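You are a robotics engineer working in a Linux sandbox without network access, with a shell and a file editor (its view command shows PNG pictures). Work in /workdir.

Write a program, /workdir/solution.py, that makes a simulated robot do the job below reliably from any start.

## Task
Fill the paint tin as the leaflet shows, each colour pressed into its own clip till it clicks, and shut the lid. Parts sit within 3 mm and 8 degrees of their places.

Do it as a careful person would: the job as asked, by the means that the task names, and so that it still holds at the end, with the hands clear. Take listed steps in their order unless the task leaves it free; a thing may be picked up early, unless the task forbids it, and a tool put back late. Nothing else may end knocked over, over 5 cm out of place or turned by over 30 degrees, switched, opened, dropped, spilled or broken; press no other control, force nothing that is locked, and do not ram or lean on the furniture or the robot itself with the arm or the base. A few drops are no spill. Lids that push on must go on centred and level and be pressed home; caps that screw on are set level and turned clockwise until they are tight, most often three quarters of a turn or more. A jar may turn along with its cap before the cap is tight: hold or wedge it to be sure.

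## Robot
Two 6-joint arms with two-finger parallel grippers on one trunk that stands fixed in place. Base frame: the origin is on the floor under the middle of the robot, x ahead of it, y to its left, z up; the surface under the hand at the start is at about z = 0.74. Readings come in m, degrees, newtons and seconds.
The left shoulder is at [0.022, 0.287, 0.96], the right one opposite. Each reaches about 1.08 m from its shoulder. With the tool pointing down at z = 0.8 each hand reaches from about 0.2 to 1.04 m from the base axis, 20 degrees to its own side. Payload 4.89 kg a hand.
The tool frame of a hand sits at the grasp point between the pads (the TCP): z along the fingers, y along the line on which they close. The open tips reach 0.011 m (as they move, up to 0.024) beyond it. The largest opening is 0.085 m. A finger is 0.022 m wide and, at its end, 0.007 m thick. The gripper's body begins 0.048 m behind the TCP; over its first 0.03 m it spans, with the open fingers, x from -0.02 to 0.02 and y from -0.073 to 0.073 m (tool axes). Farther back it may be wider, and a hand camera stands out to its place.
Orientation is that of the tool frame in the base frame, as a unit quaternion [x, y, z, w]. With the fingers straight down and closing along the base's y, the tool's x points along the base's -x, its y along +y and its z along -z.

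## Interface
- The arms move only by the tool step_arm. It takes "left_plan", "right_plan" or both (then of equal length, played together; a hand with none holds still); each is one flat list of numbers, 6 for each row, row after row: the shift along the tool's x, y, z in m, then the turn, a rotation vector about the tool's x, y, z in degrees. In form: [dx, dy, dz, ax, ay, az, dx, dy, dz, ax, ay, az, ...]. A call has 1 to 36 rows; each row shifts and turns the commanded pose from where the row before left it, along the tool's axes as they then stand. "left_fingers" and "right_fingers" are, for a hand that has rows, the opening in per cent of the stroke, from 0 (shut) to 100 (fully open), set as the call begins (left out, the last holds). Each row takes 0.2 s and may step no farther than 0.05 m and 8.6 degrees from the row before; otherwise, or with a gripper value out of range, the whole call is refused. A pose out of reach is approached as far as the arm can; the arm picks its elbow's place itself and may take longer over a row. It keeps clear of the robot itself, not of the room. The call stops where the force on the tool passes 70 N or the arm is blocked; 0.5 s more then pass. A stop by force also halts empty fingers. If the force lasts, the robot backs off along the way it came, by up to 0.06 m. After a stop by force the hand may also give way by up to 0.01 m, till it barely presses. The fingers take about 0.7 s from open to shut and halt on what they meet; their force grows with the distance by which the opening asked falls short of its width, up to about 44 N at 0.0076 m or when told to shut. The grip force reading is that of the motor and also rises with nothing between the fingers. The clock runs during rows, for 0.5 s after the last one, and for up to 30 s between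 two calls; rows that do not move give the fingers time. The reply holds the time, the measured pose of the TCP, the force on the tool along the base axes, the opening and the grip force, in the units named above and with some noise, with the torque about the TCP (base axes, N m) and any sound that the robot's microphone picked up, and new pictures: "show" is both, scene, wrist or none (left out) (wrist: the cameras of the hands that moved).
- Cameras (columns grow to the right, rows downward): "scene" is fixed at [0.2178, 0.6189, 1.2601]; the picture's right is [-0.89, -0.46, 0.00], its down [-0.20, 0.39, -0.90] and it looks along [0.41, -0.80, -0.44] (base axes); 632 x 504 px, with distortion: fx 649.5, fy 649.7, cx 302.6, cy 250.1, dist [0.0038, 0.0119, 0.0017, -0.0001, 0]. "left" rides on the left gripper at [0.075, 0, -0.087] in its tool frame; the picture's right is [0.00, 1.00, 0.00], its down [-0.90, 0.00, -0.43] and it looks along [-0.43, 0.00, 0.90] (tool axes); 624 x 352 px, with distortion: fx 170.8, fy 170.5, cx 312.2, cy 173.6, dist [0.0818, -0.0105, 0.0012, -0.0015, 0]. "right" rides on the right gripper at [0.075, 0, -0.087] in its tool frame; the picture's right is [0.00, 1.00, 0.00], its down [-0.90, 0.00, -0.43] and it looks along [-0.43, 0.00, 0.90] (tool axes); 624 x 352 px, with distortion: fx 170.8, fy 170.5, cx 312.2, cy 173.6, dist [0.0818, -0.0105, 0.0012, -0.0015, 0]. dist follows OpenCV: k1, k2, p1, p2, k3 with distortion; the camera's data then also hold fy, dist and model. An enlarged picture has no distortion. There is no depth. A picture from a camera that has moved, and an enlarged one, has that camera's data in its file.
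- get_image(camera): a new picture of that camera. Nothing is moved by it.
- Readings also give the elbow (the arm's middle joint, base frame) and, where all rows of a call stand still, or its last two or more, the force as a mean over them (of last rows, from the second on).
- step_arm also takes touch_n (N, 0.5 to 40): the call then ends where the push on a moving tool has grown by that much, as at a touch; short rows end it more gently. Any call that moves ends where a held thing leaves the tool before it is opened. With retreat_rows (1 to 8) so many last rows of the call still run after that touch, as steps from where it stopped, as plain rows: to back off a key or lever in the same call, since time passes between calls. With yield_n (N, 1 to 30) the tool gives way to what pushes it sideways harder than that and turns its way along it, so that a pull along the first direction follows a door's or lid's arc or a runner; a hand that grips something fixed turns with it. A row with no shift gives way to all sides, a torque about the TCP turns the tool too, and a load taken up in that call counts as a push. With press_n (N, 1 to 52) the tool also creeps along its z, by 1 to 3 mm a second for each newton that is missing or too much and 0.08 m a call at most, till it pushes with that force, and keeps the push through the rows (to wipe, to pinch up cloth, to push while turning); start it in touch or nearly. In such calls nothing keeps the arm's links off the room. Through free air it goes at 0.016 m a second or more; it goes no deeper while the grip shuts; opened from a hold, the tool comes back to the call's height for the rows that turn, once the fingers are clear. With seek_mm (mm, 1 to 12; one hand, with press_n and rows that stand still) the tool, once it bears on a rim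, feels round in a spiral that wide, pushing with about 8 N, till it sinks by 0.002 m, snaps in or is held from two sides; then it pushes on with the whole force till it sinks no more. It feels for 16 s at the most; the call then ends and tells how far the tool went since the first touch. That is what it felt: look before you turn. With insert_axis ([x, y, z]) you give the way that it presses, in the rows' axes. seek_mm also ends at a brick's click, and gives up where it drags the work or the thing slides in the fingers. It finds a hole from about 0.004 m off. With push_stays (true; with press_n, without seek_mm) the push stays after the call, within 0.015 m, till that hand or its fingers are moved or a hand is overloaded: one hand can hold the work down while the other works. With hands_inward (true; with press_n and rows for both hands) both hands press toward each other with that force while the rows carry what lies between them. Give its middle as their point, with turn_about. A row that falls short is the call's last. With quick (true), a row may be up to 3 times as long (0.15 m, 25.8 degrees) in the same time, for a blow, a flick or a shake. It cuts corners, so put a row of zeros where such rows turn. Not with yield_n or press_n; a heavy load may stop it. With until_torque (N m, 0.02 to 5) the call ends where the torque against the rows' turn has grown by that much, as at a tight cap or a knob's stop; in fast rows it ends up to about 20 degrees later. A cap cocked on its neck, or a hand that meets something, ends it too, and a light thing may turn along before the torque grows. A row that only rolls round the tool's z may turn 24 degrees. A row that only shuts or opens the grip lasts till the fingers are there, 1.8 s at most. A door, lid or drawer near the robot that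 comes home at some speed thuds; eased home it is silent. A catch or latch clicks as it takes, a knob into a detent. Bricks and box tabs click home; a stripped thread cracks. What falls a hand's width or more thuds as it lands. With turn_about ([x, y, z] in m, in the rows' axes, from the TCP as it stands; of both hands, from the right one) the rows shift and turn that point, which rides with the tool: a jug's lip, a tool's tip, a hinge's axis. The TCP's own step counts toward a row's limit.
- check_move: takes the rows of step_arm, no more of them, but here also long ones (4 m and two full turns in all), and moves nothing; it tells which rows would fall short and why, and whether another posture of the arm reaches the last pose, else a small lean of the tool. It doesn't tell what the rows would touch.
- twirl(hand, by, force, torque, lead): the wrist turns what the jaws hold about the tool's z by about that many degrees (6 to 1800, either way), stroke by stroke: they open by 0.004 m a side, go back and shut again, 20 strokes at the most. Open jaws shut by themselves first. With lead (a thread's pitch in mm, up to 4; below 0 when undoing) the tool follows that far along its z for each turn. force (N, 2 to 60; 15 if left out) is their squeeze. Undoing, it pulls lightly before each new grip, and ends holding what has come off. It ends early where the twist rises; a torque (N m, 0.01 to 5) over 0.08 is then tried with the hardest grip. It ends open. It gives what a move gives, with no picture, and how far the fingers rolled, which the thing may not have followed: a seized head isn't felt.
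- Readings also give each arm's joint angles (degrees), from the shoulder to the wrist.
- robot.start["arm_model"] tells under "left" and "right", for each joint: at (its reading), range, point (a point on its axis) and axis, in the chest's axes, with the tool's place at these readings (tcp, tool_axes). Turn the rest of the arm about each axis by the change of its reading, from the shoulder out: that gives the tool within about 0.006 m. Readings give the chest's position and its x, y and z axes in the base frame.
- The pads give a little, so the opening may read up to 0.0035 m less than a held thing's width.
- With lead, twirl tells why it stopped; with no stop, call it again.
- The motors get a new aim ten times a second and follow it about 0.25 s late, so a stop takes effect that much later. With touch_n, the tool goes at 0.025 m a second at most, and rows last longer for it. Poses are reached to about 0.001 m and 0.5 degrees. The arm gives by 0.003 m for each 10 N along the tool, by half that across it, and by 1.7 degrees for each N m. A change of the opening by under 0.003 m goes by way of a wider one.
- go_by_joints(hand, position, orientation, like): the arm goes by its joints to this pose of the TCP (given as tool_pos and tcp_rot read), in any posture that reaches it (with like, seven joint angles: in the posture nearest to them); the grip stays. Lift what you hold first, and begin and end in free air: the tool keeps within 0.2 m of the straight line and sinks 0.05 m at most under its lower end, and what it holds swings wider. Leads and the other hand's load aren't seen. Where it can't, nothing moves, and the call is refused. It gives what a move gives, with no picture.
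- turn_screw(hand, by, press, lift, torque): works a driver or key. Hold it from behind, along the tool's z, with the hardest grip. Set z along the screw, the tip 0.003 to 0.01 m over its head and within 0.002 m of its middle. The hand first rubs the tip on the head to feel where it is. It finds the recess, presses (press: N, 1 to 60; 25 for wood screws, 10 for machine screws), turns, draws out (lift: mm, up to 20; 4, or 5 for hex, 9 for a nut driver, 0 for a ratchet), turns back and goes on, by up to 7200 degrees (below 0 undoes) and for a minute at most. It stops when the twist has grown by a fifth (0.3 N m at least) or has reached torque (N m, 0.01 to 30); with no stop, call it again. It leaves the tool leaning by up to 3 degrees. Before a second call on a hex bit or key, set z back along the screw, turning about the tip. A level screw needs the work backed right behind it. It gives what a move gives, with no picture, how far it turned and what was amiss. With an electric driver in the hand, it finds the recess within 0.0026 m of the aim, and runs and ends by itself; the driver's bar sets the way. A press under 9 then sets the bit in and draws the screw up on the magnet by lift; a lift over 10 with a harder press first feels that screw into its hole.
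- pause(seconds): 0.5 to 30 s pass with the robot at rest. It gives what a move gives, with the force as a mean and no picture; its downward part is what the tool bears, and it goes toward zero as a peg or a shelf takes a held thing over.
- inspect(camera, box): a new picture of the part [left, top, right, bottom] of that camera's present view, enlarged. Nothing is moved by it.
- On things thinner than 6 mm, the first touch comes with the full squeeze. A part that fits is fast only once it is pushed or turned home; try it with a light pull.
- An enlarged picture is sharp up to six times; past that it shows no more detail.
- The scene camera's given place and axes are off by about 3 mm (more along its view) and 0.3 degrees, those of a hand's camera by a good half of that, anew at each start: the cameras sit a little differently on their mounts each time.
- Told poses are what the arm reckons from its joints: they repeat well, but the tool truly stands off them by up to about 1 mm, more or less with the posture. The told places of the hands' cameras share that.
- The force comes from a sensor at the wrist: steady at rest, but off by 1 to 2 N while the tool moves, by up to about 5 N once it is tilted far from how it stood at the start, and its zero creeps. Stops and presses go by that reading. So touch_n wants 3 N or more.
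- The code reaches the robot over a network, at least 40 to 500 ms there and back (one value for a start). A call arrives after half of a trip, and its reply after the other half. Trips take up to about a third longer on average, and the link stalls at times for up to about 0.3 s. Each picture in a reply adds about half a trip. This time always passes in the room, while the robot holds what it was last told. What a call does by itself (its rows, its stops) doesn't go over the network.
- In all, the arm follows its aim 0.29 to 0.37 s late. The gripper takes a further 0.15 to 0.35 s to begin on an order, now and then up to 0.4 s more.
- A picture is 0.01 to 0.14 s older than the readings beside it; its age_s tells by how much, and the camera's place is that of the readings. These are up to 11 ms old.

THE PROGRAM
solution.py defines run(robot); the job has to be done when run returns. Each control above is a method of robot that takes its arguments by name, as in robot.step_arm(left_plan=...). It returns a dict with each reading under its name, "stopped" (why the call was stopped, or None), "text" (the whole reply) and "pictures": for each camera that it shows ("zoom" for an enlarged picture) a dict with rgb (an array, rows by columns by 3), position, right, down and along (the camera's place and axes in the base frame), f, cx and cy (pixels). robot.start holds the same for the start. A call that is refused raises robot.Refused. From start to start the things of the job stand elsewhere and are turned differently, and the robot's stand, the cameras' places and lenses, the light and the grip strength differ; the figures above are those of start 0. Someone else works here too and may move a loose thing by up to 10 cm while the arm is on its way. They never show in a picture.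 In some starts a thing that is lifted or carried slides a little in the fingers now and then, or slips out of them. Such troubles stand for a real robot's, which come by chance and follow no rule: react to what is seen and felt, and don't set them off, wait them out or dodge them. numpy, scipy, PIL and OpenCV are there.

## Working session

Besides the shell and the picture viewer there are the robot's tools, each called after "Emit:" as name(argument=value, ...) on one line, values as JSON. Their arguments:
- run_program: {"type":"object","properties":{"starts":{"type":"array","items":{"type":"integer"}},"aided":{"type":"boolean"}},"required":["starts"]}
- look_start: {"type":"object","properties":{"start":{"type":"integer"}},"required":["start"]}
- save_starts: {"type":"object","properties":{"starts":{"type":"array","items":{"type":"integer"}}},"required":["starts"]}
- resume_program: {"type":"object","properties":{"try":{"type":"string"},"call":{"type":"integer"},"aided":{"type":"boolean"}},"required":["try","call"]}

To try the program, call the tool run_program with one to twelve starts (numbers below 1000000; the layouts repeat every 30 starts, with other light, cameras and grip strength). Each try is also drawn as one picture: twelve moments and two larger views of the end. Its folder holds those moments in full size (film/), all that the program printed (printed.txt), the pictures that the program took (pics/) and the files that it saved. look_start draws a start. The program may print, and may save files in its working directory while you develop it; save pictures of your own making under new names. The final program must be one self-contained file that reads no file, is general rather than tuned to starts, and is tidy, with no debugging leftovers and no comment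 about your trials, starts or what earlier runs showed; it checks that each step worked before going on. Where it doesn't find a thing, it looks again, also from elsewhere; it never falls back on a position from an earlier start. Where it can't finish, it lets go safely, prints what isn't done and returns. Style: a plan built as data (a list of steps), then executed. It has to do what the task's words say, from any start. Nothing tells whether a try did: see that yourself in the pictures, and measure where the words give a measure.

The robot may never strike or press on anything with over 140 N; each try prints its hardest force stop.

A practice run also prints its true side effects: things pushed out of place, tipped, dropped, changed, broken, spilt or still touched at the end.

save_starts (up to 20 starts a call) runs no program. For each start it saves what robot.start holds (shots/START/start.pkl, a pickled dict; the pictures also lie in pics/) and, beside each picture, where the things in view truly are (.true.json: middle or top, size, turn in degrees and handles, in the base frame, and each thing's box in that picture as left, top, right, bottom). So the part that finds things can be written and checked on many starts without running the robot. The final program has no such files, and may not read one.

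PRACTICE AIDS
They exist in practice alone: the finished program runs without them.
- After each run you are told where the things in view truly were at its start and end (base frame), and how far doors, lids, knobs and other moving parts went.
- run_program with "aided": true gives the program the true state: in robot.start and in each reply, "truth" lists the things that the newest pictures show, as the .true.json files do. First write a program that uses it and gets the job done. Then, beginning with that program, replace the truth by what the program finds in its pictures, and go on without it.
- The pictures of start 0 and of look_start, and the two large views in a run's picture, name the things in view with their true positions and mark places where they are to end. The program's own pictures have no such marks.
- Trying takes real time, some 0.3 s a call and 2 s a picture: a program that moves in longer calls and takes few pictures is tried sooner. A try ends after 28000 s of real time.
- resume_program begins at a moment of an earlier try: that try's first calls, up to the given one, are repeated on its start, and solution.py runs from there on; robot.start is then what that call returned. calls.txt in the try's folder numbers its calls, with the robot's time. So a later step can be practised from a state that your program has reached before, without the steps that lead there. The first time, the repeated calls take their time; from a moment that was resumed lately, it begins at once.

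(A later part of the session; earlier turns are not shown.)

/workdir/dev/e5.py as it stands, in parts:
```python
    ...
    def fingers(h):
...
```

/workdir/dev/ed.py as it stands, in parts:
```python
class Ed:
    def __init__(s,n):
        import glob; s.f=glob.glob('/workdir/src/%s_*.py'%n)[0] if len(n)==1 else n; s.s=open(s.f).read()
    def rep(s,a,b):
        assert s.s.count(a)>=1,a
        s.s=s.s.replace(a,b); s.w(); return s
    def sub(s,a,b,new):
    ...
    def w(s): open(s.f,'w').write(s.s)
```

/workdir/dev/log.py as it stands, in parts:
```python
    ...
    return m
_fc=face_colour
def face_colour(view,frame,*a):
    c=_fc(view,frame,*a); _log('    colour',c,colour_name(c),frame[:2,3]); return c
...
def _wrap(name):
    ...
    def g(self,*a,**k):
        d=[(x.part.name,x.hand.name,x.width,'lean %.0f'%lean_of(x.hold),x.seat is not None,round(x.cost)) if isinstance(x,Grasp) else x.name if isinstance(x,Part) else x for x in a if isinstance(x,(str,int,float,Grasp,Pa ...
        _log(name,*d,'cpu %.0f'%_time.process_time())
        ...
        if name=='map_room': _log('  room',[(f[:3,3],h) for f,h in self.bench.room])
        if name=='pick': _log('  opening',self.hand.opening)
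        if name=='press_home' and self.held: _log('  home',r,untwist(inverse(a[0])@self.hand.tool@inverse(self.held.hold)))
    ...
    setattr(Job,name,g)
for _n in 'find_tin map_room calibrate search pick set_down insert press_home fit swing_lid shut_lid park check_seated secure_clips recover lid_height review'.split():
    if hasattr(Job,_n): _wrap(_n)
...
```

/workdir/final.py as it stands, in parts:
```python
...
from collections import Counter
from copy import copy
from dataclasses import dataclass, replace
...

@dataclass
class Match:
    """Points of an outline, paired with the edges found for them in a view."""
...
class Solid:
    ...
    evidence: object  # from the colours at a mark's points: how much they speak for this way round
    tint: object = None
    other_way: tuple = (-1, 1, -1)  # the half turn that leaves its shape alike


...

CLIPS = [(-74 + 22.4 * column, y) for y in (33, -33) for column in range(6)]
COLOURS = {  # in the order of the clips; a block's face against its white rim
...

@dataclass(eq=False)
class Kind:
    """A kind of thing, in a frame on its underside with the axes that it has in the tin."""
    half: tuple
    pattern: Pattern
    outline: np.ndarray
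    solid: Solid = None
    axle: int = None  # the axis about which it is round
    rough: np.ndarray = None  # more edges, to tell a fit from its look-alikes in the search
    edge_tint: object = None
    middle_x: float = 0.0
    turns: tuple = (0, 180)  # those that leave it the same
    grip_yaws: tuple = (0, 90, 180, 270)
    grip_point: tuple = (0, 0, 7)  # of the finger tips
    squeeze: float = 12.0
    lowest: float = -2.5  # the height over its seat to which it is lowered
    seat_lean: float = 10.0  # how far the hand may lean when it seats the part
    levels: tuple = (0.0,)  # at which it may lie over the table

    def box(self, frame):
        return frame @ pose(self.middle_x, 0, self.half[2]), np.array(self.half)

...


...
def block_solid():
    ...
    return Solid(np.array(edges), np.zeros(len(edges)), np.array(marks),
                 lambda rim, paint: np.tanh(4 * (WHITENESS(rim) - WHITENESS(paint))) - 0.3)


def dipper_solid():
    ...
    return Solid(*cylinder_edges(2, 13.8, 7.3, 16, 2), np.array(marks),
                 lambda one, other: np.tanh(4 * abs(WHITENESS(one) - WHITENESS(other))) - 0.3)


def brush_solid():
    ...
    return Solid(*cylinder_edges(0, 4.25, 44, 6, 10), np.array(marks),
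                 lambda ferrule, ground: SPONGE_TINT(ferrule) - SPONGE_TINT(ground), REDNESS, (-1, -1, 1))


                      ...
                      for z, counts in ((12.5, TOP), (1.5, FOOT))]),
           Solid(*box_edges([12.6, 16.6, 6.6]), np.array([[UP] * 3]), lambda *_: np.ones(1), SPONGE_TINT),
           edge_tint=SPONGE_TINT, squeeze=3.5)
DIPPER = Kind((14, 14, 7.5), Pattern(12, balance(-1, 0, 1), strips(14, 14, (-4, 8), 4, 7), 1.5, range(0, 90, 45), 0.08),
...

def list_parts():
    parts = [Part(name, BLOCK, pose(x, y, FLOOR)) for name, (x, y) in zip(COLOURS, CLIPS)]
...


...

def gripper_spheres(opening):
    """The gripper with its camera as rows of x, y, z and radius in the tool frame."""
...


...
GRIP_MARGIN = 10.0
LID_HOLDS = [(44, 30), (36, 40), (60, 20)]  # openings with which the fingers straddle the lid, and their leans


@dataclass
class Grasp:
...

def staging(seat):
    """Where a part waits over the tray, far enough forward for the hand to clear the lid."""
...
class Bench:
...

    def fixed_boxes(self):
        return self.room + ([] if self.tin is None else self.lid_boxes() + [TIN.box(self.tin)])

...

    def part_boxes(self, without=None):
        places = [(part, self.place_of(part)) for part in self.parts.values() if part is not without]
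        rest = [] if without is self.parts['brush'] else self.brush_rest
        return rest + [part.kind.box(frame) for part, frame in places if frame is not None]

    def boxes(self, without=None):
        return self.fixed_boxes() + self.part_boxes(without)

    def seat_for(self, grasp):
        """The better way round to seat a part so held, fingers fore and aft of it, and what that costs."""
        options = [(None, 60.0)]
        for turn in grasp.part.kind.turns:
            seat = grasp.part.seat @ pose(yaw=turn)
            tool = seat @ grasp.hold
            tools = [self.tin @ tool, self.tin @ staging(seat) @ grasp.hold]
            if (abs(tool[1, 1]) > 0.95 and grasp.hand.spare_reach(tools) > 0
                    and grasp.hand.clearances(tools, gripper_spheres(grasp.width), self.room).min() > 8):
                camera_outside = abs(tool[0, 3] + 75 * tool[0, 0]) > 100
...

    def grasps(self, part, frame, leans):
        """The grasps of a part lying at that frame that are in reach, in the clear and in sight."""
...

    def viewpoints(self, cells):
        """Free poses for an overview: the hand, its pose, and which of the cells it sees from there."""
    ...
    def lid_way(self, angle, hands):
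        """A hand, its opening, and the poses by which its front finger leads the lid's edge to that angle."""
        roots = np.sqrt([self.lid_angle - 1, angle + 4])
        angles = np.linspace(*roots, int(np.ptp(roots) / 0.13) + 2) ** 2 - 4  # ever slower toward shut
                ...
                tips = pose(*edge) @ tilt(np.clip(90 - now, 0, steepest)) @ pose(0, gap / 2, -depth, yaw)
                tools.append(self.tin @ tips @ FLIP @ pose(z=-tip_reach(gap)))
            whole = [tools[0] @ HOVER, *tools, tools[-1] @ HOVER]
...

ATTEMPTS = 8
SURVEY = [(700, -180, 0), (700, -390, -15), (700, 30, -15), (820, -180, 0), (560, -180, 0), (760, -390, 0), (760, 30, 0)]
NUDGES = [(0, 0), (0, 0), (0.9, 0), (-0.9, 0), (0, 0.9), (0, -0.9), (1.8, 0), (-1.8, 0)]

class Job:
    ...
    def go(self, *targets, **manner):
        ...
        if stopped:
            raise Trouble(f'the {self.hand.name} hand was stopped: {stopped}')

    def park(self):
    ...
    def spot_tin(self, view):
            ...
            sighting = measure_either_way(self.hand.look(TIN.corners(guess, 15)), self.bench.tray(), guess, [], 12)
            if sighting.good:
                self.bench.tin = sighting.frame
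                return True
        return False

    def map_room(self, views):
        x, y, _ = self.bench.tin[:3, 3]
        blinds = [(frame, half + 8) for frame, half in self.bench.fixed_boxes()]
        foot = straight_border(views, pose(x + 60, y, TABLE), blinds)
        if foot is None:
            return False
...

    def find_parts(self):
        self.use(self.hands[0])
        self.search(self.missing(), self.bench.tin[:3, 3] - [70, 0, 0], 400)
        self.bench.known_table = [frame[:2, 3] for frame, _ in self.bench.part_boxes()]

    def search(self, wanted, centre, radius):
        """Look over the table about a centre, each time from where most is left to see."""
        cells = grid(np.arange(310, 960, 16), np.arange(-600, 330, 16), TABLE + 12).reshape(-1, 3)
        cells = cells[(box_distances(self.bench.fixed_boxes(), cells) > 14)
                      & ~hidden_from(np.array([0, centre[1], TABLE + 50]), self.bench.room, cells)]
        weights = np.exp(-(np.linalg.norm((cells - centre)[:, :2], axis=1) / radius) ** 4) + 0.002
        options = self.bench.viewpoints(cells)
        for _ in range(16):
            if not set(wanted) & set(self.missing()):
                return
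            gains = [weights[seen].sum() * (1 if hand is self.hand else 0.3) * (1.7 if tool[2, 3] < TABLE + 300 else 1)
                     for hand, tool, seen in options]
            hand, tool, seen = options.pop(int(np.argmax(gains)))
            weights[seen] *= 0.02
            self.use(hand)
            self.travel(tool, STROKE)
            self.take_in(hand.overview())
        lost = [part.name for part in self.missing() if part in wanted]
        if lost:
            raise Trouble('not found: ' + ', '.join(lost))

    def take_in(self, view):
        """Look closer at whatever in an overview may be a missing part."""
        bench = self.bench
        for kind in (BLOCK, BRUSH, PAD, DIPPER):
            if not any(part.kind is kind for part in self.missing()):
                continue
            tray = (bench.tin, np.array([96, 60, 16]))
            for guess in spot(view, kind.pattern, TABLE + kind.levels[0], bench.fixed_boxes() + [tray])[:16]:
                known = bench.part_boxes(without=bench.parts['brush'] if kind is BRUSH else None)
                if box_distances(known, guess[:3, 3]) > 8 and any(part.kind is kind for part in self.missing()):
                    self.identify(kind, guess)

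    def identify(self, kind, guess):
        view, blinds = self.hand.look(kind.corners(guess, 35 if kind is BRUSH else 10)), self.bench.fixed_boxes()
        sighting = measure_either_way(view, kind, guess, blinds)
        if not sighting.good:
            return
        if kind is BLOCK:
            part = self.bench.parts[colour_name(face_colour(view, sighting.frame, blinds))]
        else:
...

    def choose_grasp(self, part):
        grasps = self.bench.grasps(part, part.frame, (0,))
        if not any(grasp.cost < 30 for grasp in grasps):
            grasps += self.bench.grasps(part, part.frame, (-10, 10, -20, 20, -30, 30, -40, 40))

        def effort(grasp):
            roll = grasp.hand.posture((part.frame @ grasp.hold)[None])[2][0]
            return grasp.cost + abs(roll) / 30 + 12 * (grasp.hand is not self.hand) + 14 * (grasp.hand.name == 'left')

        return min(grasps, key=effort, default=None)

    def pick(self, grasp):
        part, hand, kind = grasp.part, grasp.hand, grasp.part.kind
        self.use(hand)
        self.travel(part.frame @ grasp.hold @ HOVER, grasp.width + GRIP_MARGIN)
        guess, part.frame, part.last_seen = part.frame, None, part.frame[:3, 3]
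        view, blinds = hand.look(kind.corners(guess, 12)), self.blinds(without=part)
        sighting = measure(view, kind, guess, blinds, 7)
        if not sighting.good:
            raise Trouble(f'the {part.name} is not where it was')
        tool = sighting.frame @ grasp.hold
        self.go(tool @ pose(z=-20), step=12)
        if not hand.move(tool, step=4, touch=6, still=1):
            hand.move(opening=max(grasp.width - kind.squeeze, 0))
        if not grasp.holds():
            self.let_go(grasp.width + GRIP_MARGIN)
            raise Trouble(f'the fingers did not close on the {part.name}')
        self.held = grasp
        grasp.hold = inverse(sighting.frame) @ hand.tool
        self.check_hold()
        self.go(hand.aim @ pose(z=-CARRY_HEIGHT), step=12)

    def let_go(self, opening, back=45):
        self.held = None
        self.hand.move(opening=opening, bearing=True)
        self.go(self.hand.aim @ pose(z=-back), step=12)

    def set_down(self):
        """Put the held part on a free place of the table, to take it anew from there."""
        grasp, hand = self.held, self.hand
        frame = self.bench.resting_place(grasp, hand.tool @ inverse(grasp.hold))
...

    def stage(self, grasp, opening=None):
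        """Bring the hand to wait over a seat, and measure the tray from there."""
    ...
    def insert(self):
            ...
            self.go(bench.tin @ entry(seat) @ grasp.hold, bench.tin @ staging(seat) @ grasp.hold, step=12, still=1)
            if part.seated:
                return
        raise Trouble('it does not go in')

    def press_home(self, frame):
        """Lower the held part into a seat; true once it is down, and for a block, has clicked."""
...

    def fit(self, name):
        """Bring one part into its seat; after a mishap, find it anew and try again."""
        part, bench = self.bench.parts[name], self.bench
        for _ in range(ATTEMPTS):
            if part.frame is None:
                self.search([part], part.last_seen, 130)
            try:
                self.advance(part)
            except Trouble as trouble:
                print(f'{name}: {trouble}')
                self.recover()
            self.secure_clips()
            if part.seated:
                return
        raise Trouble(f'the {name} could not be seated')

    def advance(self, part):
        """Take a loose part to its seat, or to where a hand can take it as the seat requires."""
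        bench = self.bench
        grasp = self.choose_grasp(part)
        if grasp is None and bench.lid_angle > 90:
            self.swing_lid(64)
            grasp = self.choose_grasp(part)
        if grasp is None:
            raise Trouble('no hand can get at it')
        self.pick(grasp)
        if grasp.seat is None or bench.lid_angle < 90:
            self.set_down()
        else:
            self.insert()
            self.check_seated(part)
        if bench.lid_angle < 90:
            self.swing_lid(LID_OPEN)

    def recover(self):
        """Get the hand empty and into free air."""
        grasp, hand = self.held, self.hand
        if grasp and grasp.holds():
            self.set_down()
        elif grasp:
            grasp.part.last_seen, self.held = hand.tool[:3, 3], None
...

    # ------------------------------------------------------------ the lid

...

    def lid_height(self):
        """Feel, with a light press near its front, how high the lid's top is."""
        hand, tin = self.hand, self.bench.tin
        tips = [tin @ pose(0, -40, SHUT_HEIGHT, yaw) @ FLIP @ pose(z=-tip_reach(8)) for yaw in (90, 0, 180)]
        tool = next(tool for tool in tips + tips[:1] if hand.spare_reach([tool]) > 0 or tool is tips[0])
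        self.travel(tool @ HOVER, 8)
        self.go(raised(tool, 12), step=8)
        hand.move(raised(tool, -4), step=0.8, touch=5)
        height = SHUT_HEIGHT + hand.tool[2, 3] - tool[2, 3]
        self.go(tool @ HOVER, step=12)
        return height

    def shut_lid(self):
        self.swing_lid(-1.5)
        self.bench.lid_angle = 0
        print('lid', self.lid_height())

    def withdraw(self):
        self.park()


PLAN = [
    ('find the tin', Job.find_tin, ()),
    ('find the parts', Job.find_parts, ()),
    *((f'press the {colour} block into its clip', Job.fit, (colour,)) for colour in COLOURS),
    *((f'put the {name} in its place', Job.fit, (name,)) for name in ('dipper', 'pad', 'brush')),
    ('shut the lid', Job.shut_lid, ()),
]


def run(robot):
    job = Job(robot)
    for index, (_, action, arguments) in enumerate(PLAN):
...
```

```bash
cd /workdir/dev && (timeout 1500 python t7.py 1 > t7.out 2>&1 &) ; sleep 3; python - <<'E'
from ed import Ed
c=Ed('c')
c.rep("    squeeze: float = 12.0\n","").rep("edge_tint=SPONGE_TINT, squeeze=3.5)","edge_tint=SPONGE_TINT)")
c.sub("@dataclass(eq=False)\nclass Part:","def list_parts",'''@dataclass(eq=False)
class Part:
    name: str
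    kind: Kind
    seat: np.ndarray  # in the tin's frame
    frame: np.ndarray = None  # where it lies loose, if that is known
    last_seen: np.ndarray = None
    seated: bool = False
    grasp: object = None  # by which it was seated
    misses: tuple = ()  # the poses of the tool in which taking it has failed

    @property
    def tumbled(self):
        """Whether it has to be stood on the table before it can be taken to its seat."""
        return self.kind is not BRUSH and (self.frame[2, 2] < 0.9999 or abs(self.frame[2, 3] - TABLE) > 0.1)

    def lose(self, near):
        self.frame, self.seated, self.last_seen = None, False, near[:3, 3]


''')
c.rep("def face_colour(",'''def settled(kind, frame):
    """A roughly measured pose, made exact if it is that of a part standing on the table."""
    flat = frame[2, 2] > 0 and lean_of(frame) < 110 / max(kind.half) and abs(frame[2, 3] - TABLE) < 2.5
    return pose(*apply(frame, kind.half[2] * UP)[:2], TABLE, yaw_of(frame)) if flat else frame


def face_colour(''')
e=Ed('e')
e.sub("@dataclass\nclass Grasp:","def staging(",'''SQUEEZE = 12.0
FACES = [tilt(), tilt(180), tilt(90), tilt(-90), tilt(0, 90), tilt(0, -90)]
TABLE_BOX = pose(z=TABLE - 100), np.array([2000, 2000, 100])


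@dataclass
class Grasp:
    part: Part
    hold: np.ndarray  # the tool in the part's frame
    width: float
    cost: float
    rest: np.ndarray = None  # for a tumbled part: its pose when it is set down on the table's origin
    hand: Hand = None
    seat: np.ndarray = None  # where this hold can put the part, in the tin's frame

    @property
    def shut(self):
        return max(self.width - SQUEEZE, 0) if self.rest is None else 0

    def holds(self):
        return self.shut + 5 < self.hand.opening < self.width + 2.5


def upright_grasps(part, leans):
    """The ways to hold a part from above."""
    x, y, z = part.kind.grip_point
    for lean, yaw in product(leans, part.kind.grip_yaws):
        width = 2 * part.kind.half[0 if yaw % 180 else 1]
        tips = pose(x, y, max(z, 1.5 + 11 * abs(np.sin(np.radians(lean)))), yaw) @ tilt(about_y=lean)
        yield Grasp(part, tool_at(tips, width), width, 3 * abs(lean))


def righting_grasps(part):
    """The ways to hold a tumbled part; taken aslant and set down aslant the other way, it makes a quarter turn."""
    kind, middle = part.kind, pose(z=part.kind.half[2])
    lying = max(FACES, key=lambda face: (part.frame @ face)[2, 2])
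    body = np.array(list(product(np.linspace(-0.9, 0.9, 9), repeat=3))) * kind.half
    for yaw, lean in product(range(0, 360, 15), range(-75, 76, 15)):
        turn = lying @ pose(yaw=yaw) @ tilt(about_y=lean)
        radial = kind is DIPPER and abs(turn[2, 1]) < 0.1
        askew = 0 if radial else abs(wrap(yaw, 90))
        steepness = np.degrees(np.arccos(np.clip((part.frame @ turn)[2, 2], -1, 1)))
        if steepness > 52 or (askew and abs(lean) > 15):
            continue
        width = 2 * (kind.half[0] if radial else abs(turn[:3, 1]) @ kind.half)
        for back, aside, roll in product((-1, 1, 3, 5, 8), (0, -3, 3, -6, 6), (0, 90, -90)):
            tips = turn @ pose(aside, 0, back)
            upright = tilt(about_y=lean + roll) @ turn.T
            upright = raised(upright, abs(upright[2, :3]) @ kind.half if kind is not DIPPER else
                             kind.half[2 if abs(upright[2, 2]) > 0.5 else 0])
            if abs(lean + roll) > 45 or apply(upright @ tips, [[-11, 0, 0], [11, 0, 0]])[:, 2].min() < 1.2:
                continue
            x, _, z = apply(inverse(tips), body * UP if radial else body).T
            covered = np.mean((abs(x) < 11) & (z > 0))
            turns_left = 1 - (abs(upright[2, 2]) if kind is PAD else upright[2, 2])
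            cost = 150 * turns_left + upright[2, 3] + 0.4 * steepness + 2 * askew + 100 * max(0.5 - covered, 0)
            if covered > 0.22:
                yield Grasp(part, tool_at(middle @ tips, width), width, cost, upright @ inverse(middle))


''')
e.rep("their leans\n\n\nSQUEEZE","their leans\nSQUEEZE")
e.rep("self.lid_boxes() + [TIN.box(self.tin)])","self.lid_boxes() + self.tray_boxes())")
e.rep("    def fixed_boxes(self):",'''    def tray_boxes(self):
        return [TIN.box(self.tin)] + [(self.tin @ pose(x, 0, 10), np.array([3, 8, 3.5])) for x in BRUSH_HOLDERS]

    def fixed_boxes(self):''')
c.rep("CLIPS = [","BRUSH_HOLDERS = (-79, -50, 20, 49)\nCLIPS = [")
e.sub("    def part_boxes(","    def seat_for",'''    def part_boxes(self, without=None):
        places = [(part, self.place_of(part)) for part in self.parts.values() if part is not without]
        return [part.kind.box(frame) for part, frame in places if frame is not None]

    def boxes(self, without=None):
        rest = [] if without is self.parts['brush'] else self.brush_rest
        return self.fixed_boxes() + rest + self.part_boxes(without)

    def is_in_seat(self, part, frame, within):
        """Whether a pose puts the part's middle and ends where its seat wants them."""
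        seat, ends = self.tin @ part.seat, part.kind.corners(pose(), 0).reshape(2, 4, 3).mean(1)
        if part.kind is DIPPER:
            ends = np.outer([0, 2 * part.kind.half[2]], UP)
        return any(np.linalg.norm(apply(seat @ pose(yaw=turn), ends) - apply(frame, ends), axis=1).max() < within
                   for turn in part.kind.turns)

''')
e.sub("    def grasps(","    def viewpoints",'''    def workable(self, grasps, frame):
        """Of the grasps of a part lying at that frame, those that a hand can reach, in the clear and in sight."""
        found, boxes = [], None
        for grasp, hand in product(grasps, self.hands):
            kind = grasp.part.kind
            boxes = boxes or [box for box in self.boxes(without=grasp.part)
                              if box_distances([box], frame[:3, 3]) < (500 if max(box[1]) > 90 else 180)]
            tools = [frame @ grasp.hold @ pose(z=back) for back in np.linspace(0, 2 * HOVER[2, 3], 11)]
            spheres = gripper_spheres(grasp.width + GRIP_MARGIN)
            if hand.spare_reach(tools) < 2 or hand.clearances(tools[:1], spheres, boxes + [TABLE_BOX])[0] < 0.8:
                continue
            room = hand.clearances(tools, spheres, boxes).min()
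            grasp = replace(grasp, hand=hand, cost=grasp.cost + 4 * max(10 - room, 0) + 30 * max(3 - room, 0))
            if grasp.rest is None:
                eye = (tools[0] @ HOVER @ hand.camera)[:3, 3]
                hidden = hidden_from(eye, boxes, apply(frame, kind.outline[:, :3])).mean()
                grasp.seat, seat_cost = self.seat_for(grasp)
                grasp.cost += seat_cost + 100 * hidden + 500 * (hidden > 0.3)
            if room > 0.8 and grasp.cost < 500:
                found.append(grasp)
        return found

    def resting_place(self, grasp, near):
        """A free place on the table for a held part, from which it can be taken on."""
        part, hand, boxes = grasp.part, grasp.hand, self.boxes()
        hull = cv2.convexHull(np.float32(self.known_table))
        spots = grid(np.arange(300, 950, 25), np.arange(-550, 300, 25), TABLE).reshape(-1, 3)
        spots = [spot for spot in spots if cv2.pointPolygonTest(hull, tuple(spot[:2]), True) > 10]
        spots.sort(key=lambda spot: np.linalg.norm(spot - near[:3, 3]) + 0.7 * np.linalg.norm(spot - self.tin[:3, 3]))
        spheres = gripper_spheres(grasp.width + GRIP_MARGIN)
        spine = [[part.kind.middle_x + share * part.kind.half[0], 0, 5] for share in np.linspace(-1, 1, 5)]
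        rest = pose() if grasp.rest is None else grasp.rest

        def handy(frame):
            if grasp.rest is not None:
                return box_distances(self.fixed_boxes(), frame[:3, 3]) > 85
            return any(onward.seat is not None and onward.hand.spare_reach([frame @ onward.hold]) > 25
                       and onward.cost < 45 for onward in self.workable(upright_grasps(part, (0,)), frame))

        for space, spot, turn in product((42, 27), spots, (0, 45, -45, 90, -90, 180)):
            frame = pose(*spot, yaw_of(near @ inverse(rest)) + turn) @ rest
            tools = [frame @ grasp.hold, frame @ grasp.hold @ HOVER, raised(frame, CARRY_HEIGHT) @ grasp.hold]
            if (box_distances(boxes, apply(frame, spine)).min() > space and hand.spare_reach(tools) > 30
                    and hand.clearances(tools, spheres, self.fixed_boxes()).min() > 25
                    and hand.clearances(tools, spheres, boxes).min() > 8 and handy(frame)):
                return frame
        raise Trouble('there is no free place to set it down')

''')
e.rep("if (abs(tool[1, 1]) > 0.95 and grasp.hand","if (abs(tool[1, 1]) > 0.95 and lean_of(tool) < grasp.part.kind.seat_lean + 1 and grasp.hand")
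e.rep("self.tin @ tips @ FLIP @ pose(z=-tip_reach(gap))","self.tin @ tool_at(tips, gap)")
d=Ed('d')
d.rep("def gripper_spheres",'''def tool_at(tips, opening):
    """The tool's pose from that of the middle between its tips, whose z points back along the fingers."""
    return tips @ FLIP @ pose(z=-tip_reach(opening))


def gripper_spheres''')
f=Ed('f')
f.rep("ATTEMPTS = 8","ATTEMPTS = 14")
f.rep("NUDGES = [(0, 0), (0, 0), (0.9, 0), (-0.9, 0), (0, 0.9), (0, -0.9), (1.8, 0), (-1.8, 0)]","NUDGES = [(0, 0), (0, 0), (1.1, 0), (-1.1, 0), (0, 1), (0, -1), (2, 0), (-2, 0), (1, 1), (-1, -1), (1, -1), (-1, 1)]")
f.rep("""            raise Trouble(f'the {self.hand.name} hand was stopped: {stopped}')
""","""            raise Trouble(stopped.split(';')[0])
        if targets and abs(untwist(inverse(targets[-1]) @ self.hand.tool)).max() > 4:
            raise Trouble(f'the {self.hand.name} hand fell short of its pose')
""")
f.sub("    def find_parts(self):","    def take_in(",'''    def find_parts(self):
        self.use(self.hands[0])
        self.search(self.missing(), self.bench.tin[:3, 3] - [70, 0, 0], 400, looks=16)
        if self.missing():
            raise Trouble('not found: ' + ', '.join(part.name for part in self.missing()))
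        self.bench.known_table = [frame[:2, 3] for frame, _ in self.bench.part_boxes()]

    def find_again(self, part):
        """Look for a part that was moved or has fallen: closely where it was last seen, then farther around."""
        ring = [part.last_seen + 115 * pose(yaw=angle)[:3, 0] for angle in range(0, 360, 60)]
        efforts = [(self.look_closely, part, part.last_seen), (self.search, [part], part.last_seen, 130, 3),
                   *((self.look_closely, part, centre) for centre in ring),
                   (self.search, [part], part.last_seen, 400, 12)]
        for effort, *arguments in efforts:
            effort(*arguments)
            if part not in self.missing():
                return
        raise Trouble(f'the {part.name} was not found again')

    def look_closely(self, part, centre):
        """Look at a place from four sides for a part that may lie there any way up."""
        bench, views, centre = self.bench, [], np.r_[centre[:2], TABLE + 15]
        for hand in sorted(self.hands, key=lambda hand: hand is not self.hand):
            for tool in [] if views else bench.close_viewpoints(hand, centre):
                self.use(hand)
                with suppress(Trouble):
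                    self.travel(tool, STROKE)
                    views.append(hand.look(centre + grid((-85, 85), (-85, 85), 0).reshape(-1, 3)))
        if len(views) < 3:
            return
        frame, score = locate_fallen(views, part.kind, centre, 72, bench.fixed_boxes() + bench.brush_rest,
                                     bench.part_boxes())
        if score > part.kind.solid.least:
            part.frame = settled(part.kind, frame)
            part.seated = part.kind is not BLOCK and bench.is_in_seat(part, frame, 2.6)

    def search(self, wanted, centre, radius, looks):
        """Look over the table about a centre, each time from where most is left to see."""
        cells = grid(np.arange(310, 960, 16), np.arange(-600, 330, 16), TABLE + 12).reshape(-1, 3)
        cells = cells[(box_distances(self.bench.fixed_boxes(), cells) > 14)
                      & ~hidden_from(np.array([0, centre[1], TABLE + 50]), self.bench.room, cells)]
        weights = np.exp(-(np.linalg.norm((cells - centre)[:, :2], axis=1) / radius) ** 4) + 0.002
        options = self.bench.viewpoints(cells)
        for _ in range(looks):
            if not set(wanted) & set(self.missing()):
                return
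            gains = [weights[seen].sum() * (1 if hand is self.hand else 0.3) * (1.7 if tool[2, 3] < TABLE + 300 else 1)
                     for hand, tool, seen in options]
            hand, tool, seen = options.pop(int(np.argmax(gains)))
            with suppress(Trouble):
                self.use(hand)
                self.travel(tool, STROKE)
                self.take_in(hand.overview())
                weights[seen] *= 0.02

''')
f.rep("known = bench.part_boxes(without=bench.parts['brush'] if kind is BRUSH else None)","known = bench.part_boxes() + ([] if kind is BRUSH else bench.brush_rest)")
f.rep("""        if not sighting.good:
            raise Trouble('it does not sit in the fingers as it was taken')
        grasp.hold = inverse(sighting.frame) @ hand.tool
""","""        if sighting.good:
            grasp.hold = inverse(sighting.frame) @ hand.tool
        elif kind is BLOCK or not grasp.holds():
            raise Trouble('it does not sit in the fingers as it was taken')

    def shows_in_seat(self, part):
        seat = self.bench.tin @ part.seat
        sighting = measure(self.hand.look(part.kind.corners(seat, 10)), part.kind, seat, self.blinds(without=part), 4)
        return sighting.good and self.bench.is_in_seat(part, sighting.frame, 2.6)
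""")
f.sub("    def choose_grasp(","    def stage(",'''    def choose_grasp(self, part):
        bench = self.bench
        grasps = bench.workable(righting_grasps(part) if part.tumbled else upright_grasps(part, (0,)), part.frame)
        if not part.tumbled and (part.misses or not any(grasp.cost < 45 for grasp in grasps)):
            grasps += bench.workable(upright_grasps(part, (-10, 10, -20, 20, -30, 30, -40, 40)), part.frame)

        def effort(grasp):
            tool = part.frame @ grasp.hold
            failures = sum(abs(untwist(inverse(miss) @ tool)).max() < 12 for miss in part.misses)
            roll = grasp.hand.posture(tool[None])[2][0]
            return (grasp.cost + 40 * failures + abs(roll) / 30
                    + 12 * (grasp.hand is not self.hand) + 14 * (grasp.hand.name == 'left'))

        return min(grasps, key=effort, default=None)

    def pick(self, grasp):
        part, hand, frame = grasp.part, grasp.hand, grasp.part.frame
        part.misses += (frame @ grasp.hold,)
        self.use(hand)
        self.travel(frame @ grasp.hold @ HOVER, grasp.width + GRIP_MARGIN)
        part.lose(near=frame)
        if grasp.rest is None:
            sighting = measure(hand.look(part.kind.corners(frame, 12)), part.kind, frame, self.blinds(), 7)
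            if not sighting.good:
                raise Trouble('it is not where it was')
            frame = sighting.frame
        tool = frame @ grasp.hold
        self.go(tool @ pose(z=-24), step=12)
        hand.move(tool, step=4, touch=6, still=1)
        if np.linalg.norm((hand.tool - tool)[:3, 3]) < 2.5:
            hand.move(opening=grasp.shut, bearing=True)
        if not grasp.holds():
            self.let_go(grasp.width + GRIP_MARGIN)
            raise Trouble('the fingers did not close on it')
        grasp.hold = grasp.hold @ twist(untwist(inverse(tool) @ hand.tool) * [1, 0, 1, 0, 1, 0])
        self.held = grasp
        if grasp.rest is None:
            self.check_hold()
        lifts = [raised(hand.aim, height) for height in np.linspace(8, CARRY_HEIGHT, 4)]
        free = hand.clearances(lifts, gripper_spheres(hand.opening), self.bench.boxes()).min() > 5
        self.go(lifts[-1] if free else hand.aim @ pose(z=-CARRY_HEIGHT), step=12)
        part.misses = part.misses[:-1]

    def let_go(self, opening, back=45):
        self.held = None
        self.hand.move(opening=opening, bearing=True)
        self.go(self.hand.aim @ pose(z=-back), step=12)

    def set_down(self):
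        """Put the held part on a free place of the table, to take it anew from there."""
        grasp, hand = self.held, self.hand
        frame = self.bench.resting_place(grasp, hand.tool @ inverse(grasp.hold))
        self.travel(raised(frame, CARRY_HEIGHT) @ grasp.hold)
        self.go(raised(frame, 12) @ grasp.hold, step=10)
        hand.move(raised(frame, -6) @ grasp.hold, step=1.2, touch=4)
        grasp.part.lose(near=frame)
        self.let_go(grasp.width + GRIP_MARGIN)
        if grasp.rest is None:
            grasp.part.frame = frame

''')
f.sub("    def fit(self, name):","    # ------------------------------------------------------------ the lid",'''    def fit(self, name):
        """Bring one part into its seat; after a mishap, find it anew and try again."""
        part = self.bench.parts[name]
        for _ in range(ATTEMPTS):
            if part in self.missing():
                self.find_again(part)
            try:
                if not part.seated:
                    self.advance(part)
                self.secure_clips()
                if part.seated:
                    return
            except Trouble as trouble:
                print(f'{name}: {trouble}; trying again')
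                self.recover()
        raise Trouble(f'the {name} could not be seated')

    def advance(self, part):
        """Take a loose part to its seat, or to where a hand can take it as the seat requires."""
        bench = self.bench
        grasp = self.choose_grasp(part)
        if grasp is None and bench.lid_angle == LID_OPEN:
            self.swing_lid(56)
            grasp = self.choose_grasp(part)
        if grasp is None:
            part.lose(near=part.frame)
        else:
            self.pick(grasp)
            if grasp.seat is None or bench.lid_angle < LID_OPEN:
                self.set_down()
            else:
                self.insert()
        if bench.lid_angle < LID_OPEN:
            self.swing_lid(LID_OPEN)

    def recover(self):
        """Get the hand empty and into free air."""
        for _ in range(3):
            if self.held and self.held.holds():
                with suppress(Trouble):
                    self.set_down()
        if self.held and self.held.holds():
            self.hand.move(raised(self.hand.aim, TABLE - self.hand.aim[2, 3]), step=3, touch=4)
        if self.held:
            self.held.part.lose(near=self.hand.tool)
            self.held = None
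            self.hand.move(opening=self.hand.opening + 4)
        if self.hand.aim[2, 3] < TABLE + 60:
            self.hand.move(self.hand.aim @ HOVER, step=12)

    def review(self):
        """Look the filled tray over, and seat anew whatever does not show in its place."""
        bench = self.bench
        for _ in range(3):
            tools = bench.close_viewpoints(self.hand, apply(bench.tin, [0, -10, 15]))
            doubtful = list(bench.parts.values())
            for tool in sorted(tools, key=lambda tool: apart(tool @ self.hand.camera, bench.tin)):
                self.travel(tool, STROKE)
                if self.check_tin(pose()):
                    doubtful = [part for part in doubtful if not self.shows_in_seat(part)]
                if not doubtful:
                    return
            self.find_tin()
            for part in doubtful if len(doubtful) < len(bench.parts) else []:
                part.lose(near=bench.place_of(part))
                self.fit(part.name)
        raise Trouble('the tray does not look as the leaflet shows')

''')
f.rep("""            if part.seated:
                return
        raise Trouble('it does not go in')""","""            if part.seated:
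                if part.kind is not BLOCK and not self.shows_in_seat(part):
                    part.lose(near=bench.place_of(part))
                return
        raise Trouble('it does not go in')""")
f.sub("    def lid_height(self):","PLAN = [",'''    def lid_height(self):
        """Feel, with a light press near its front, how high the lid's top is."""
        hand, tin = self.hand, self.bench.tin
        tools = [tool_at(tin @ pose(0, -40, SHUT_HEIGHT, yaw), 8) for yaw in (0, 90, 180, 270)]
        room = hand.clearances(tools, gripper_spheres(STROKE), self.bench.room)
        tool = tools[np.argmax([min(free, hand.spare_reach([tool]), 40) for tool, free in zip(tools, room)])]
        self.travel(tool @ HOVER, 8)
        hand.move(raised(tool, 6), step=4, touch=5)
        hand.move(raised(tool, -4), step=0.8, touch=5)
        height = SHUT_HEIGHT + hand.tool[2, 3] - tool[2, 3]
        self.go(tool @ HOVER, step=12)
        return height

    def shut_lid(self):
        for _ in range(3):
            with suppress(Trouble):
                self.swing_lid(0)
                if abs(self.lid_height() - SHUT_HEIGHT) < 2.2:
                    return
            self.recover()
            self.bench.lid_angle = LID_OPEN
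            with suppress(Trouble):
                self.find_tin()
        raise Trouble('the lid does not shut')

    def withdraw(self):
        with suppress(Trouble):
            self.recover()
            self.park()


''')
f.rep("    ('shut the lid'","    ('look the tray over', Job.review, ()),\n    ('shut the lid'")
e.rep("roots = np.sqrt([self.lid_angle - 1, angle + 4])","roots = np.sqrt([self.lid_angle - 1, (angle or -1.5) + 4])")
Ed('a').rep("from copy","from contextlib import suppress\nfrom copy")
Ed('b').rep("    tint: object = None\n","    least: float  # the score from which it counts as found\n    tint: object = None\n")
c.rep("WHITENESS(paint))) - 0.3)","WHITENESS(paint))) - 0.3, 0.7)").rep("WHITENESS(other))) - 0.3)","WHITENESS(other))) - 0.3, 0.65)").rep("SPONGE_TINT(ground), REDNESS","SPONGE_TINT(ground), 0.55, REDNESS").rep("np.ones(1), SPONGE_TINT","np.ones(1), 0.45, SPONGE_TINT")
l=Ed('/workdir/dev/log.py')
l.rep("lid_height review","lid_height review look_closely find_again")
l.rep("        if name=='pick':","        if name=='lid_height': _log('  lid',r)\n        if name=='pick':")
l.rep("'lean %.0f'%lean_of(x.hold),x.seat is not None,round(x.cost))","'lean %.0f'%lean_of(x.part.frame@x.hold),x.seat is not None,round(x.cost),None if x.rest is None else 'rest %.0f'%x.rest[2,2])")
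l.rep("_fc=face_colour","""_lf=locate_fallen
def locate_fallen(views,kind,*a):
    f,s=_lf(views,kind,*a); _log('    fallen',[v.n for v in views],'score %.2f'%s,kind.box(f)[0][:3,3],'tilt %.0f'%np.degrees(np.arccos(f[2,2])))
    _pk.dump(([v.n for v in views],_KN(kind),a,f,s),open('f%04d.pkl'%_S['n'],'wb')); return f,s
_fc=face_colour""")
E
sleep 420; cut -c1-26 t7.out | paste - - - -
```

```text
(no output)
```

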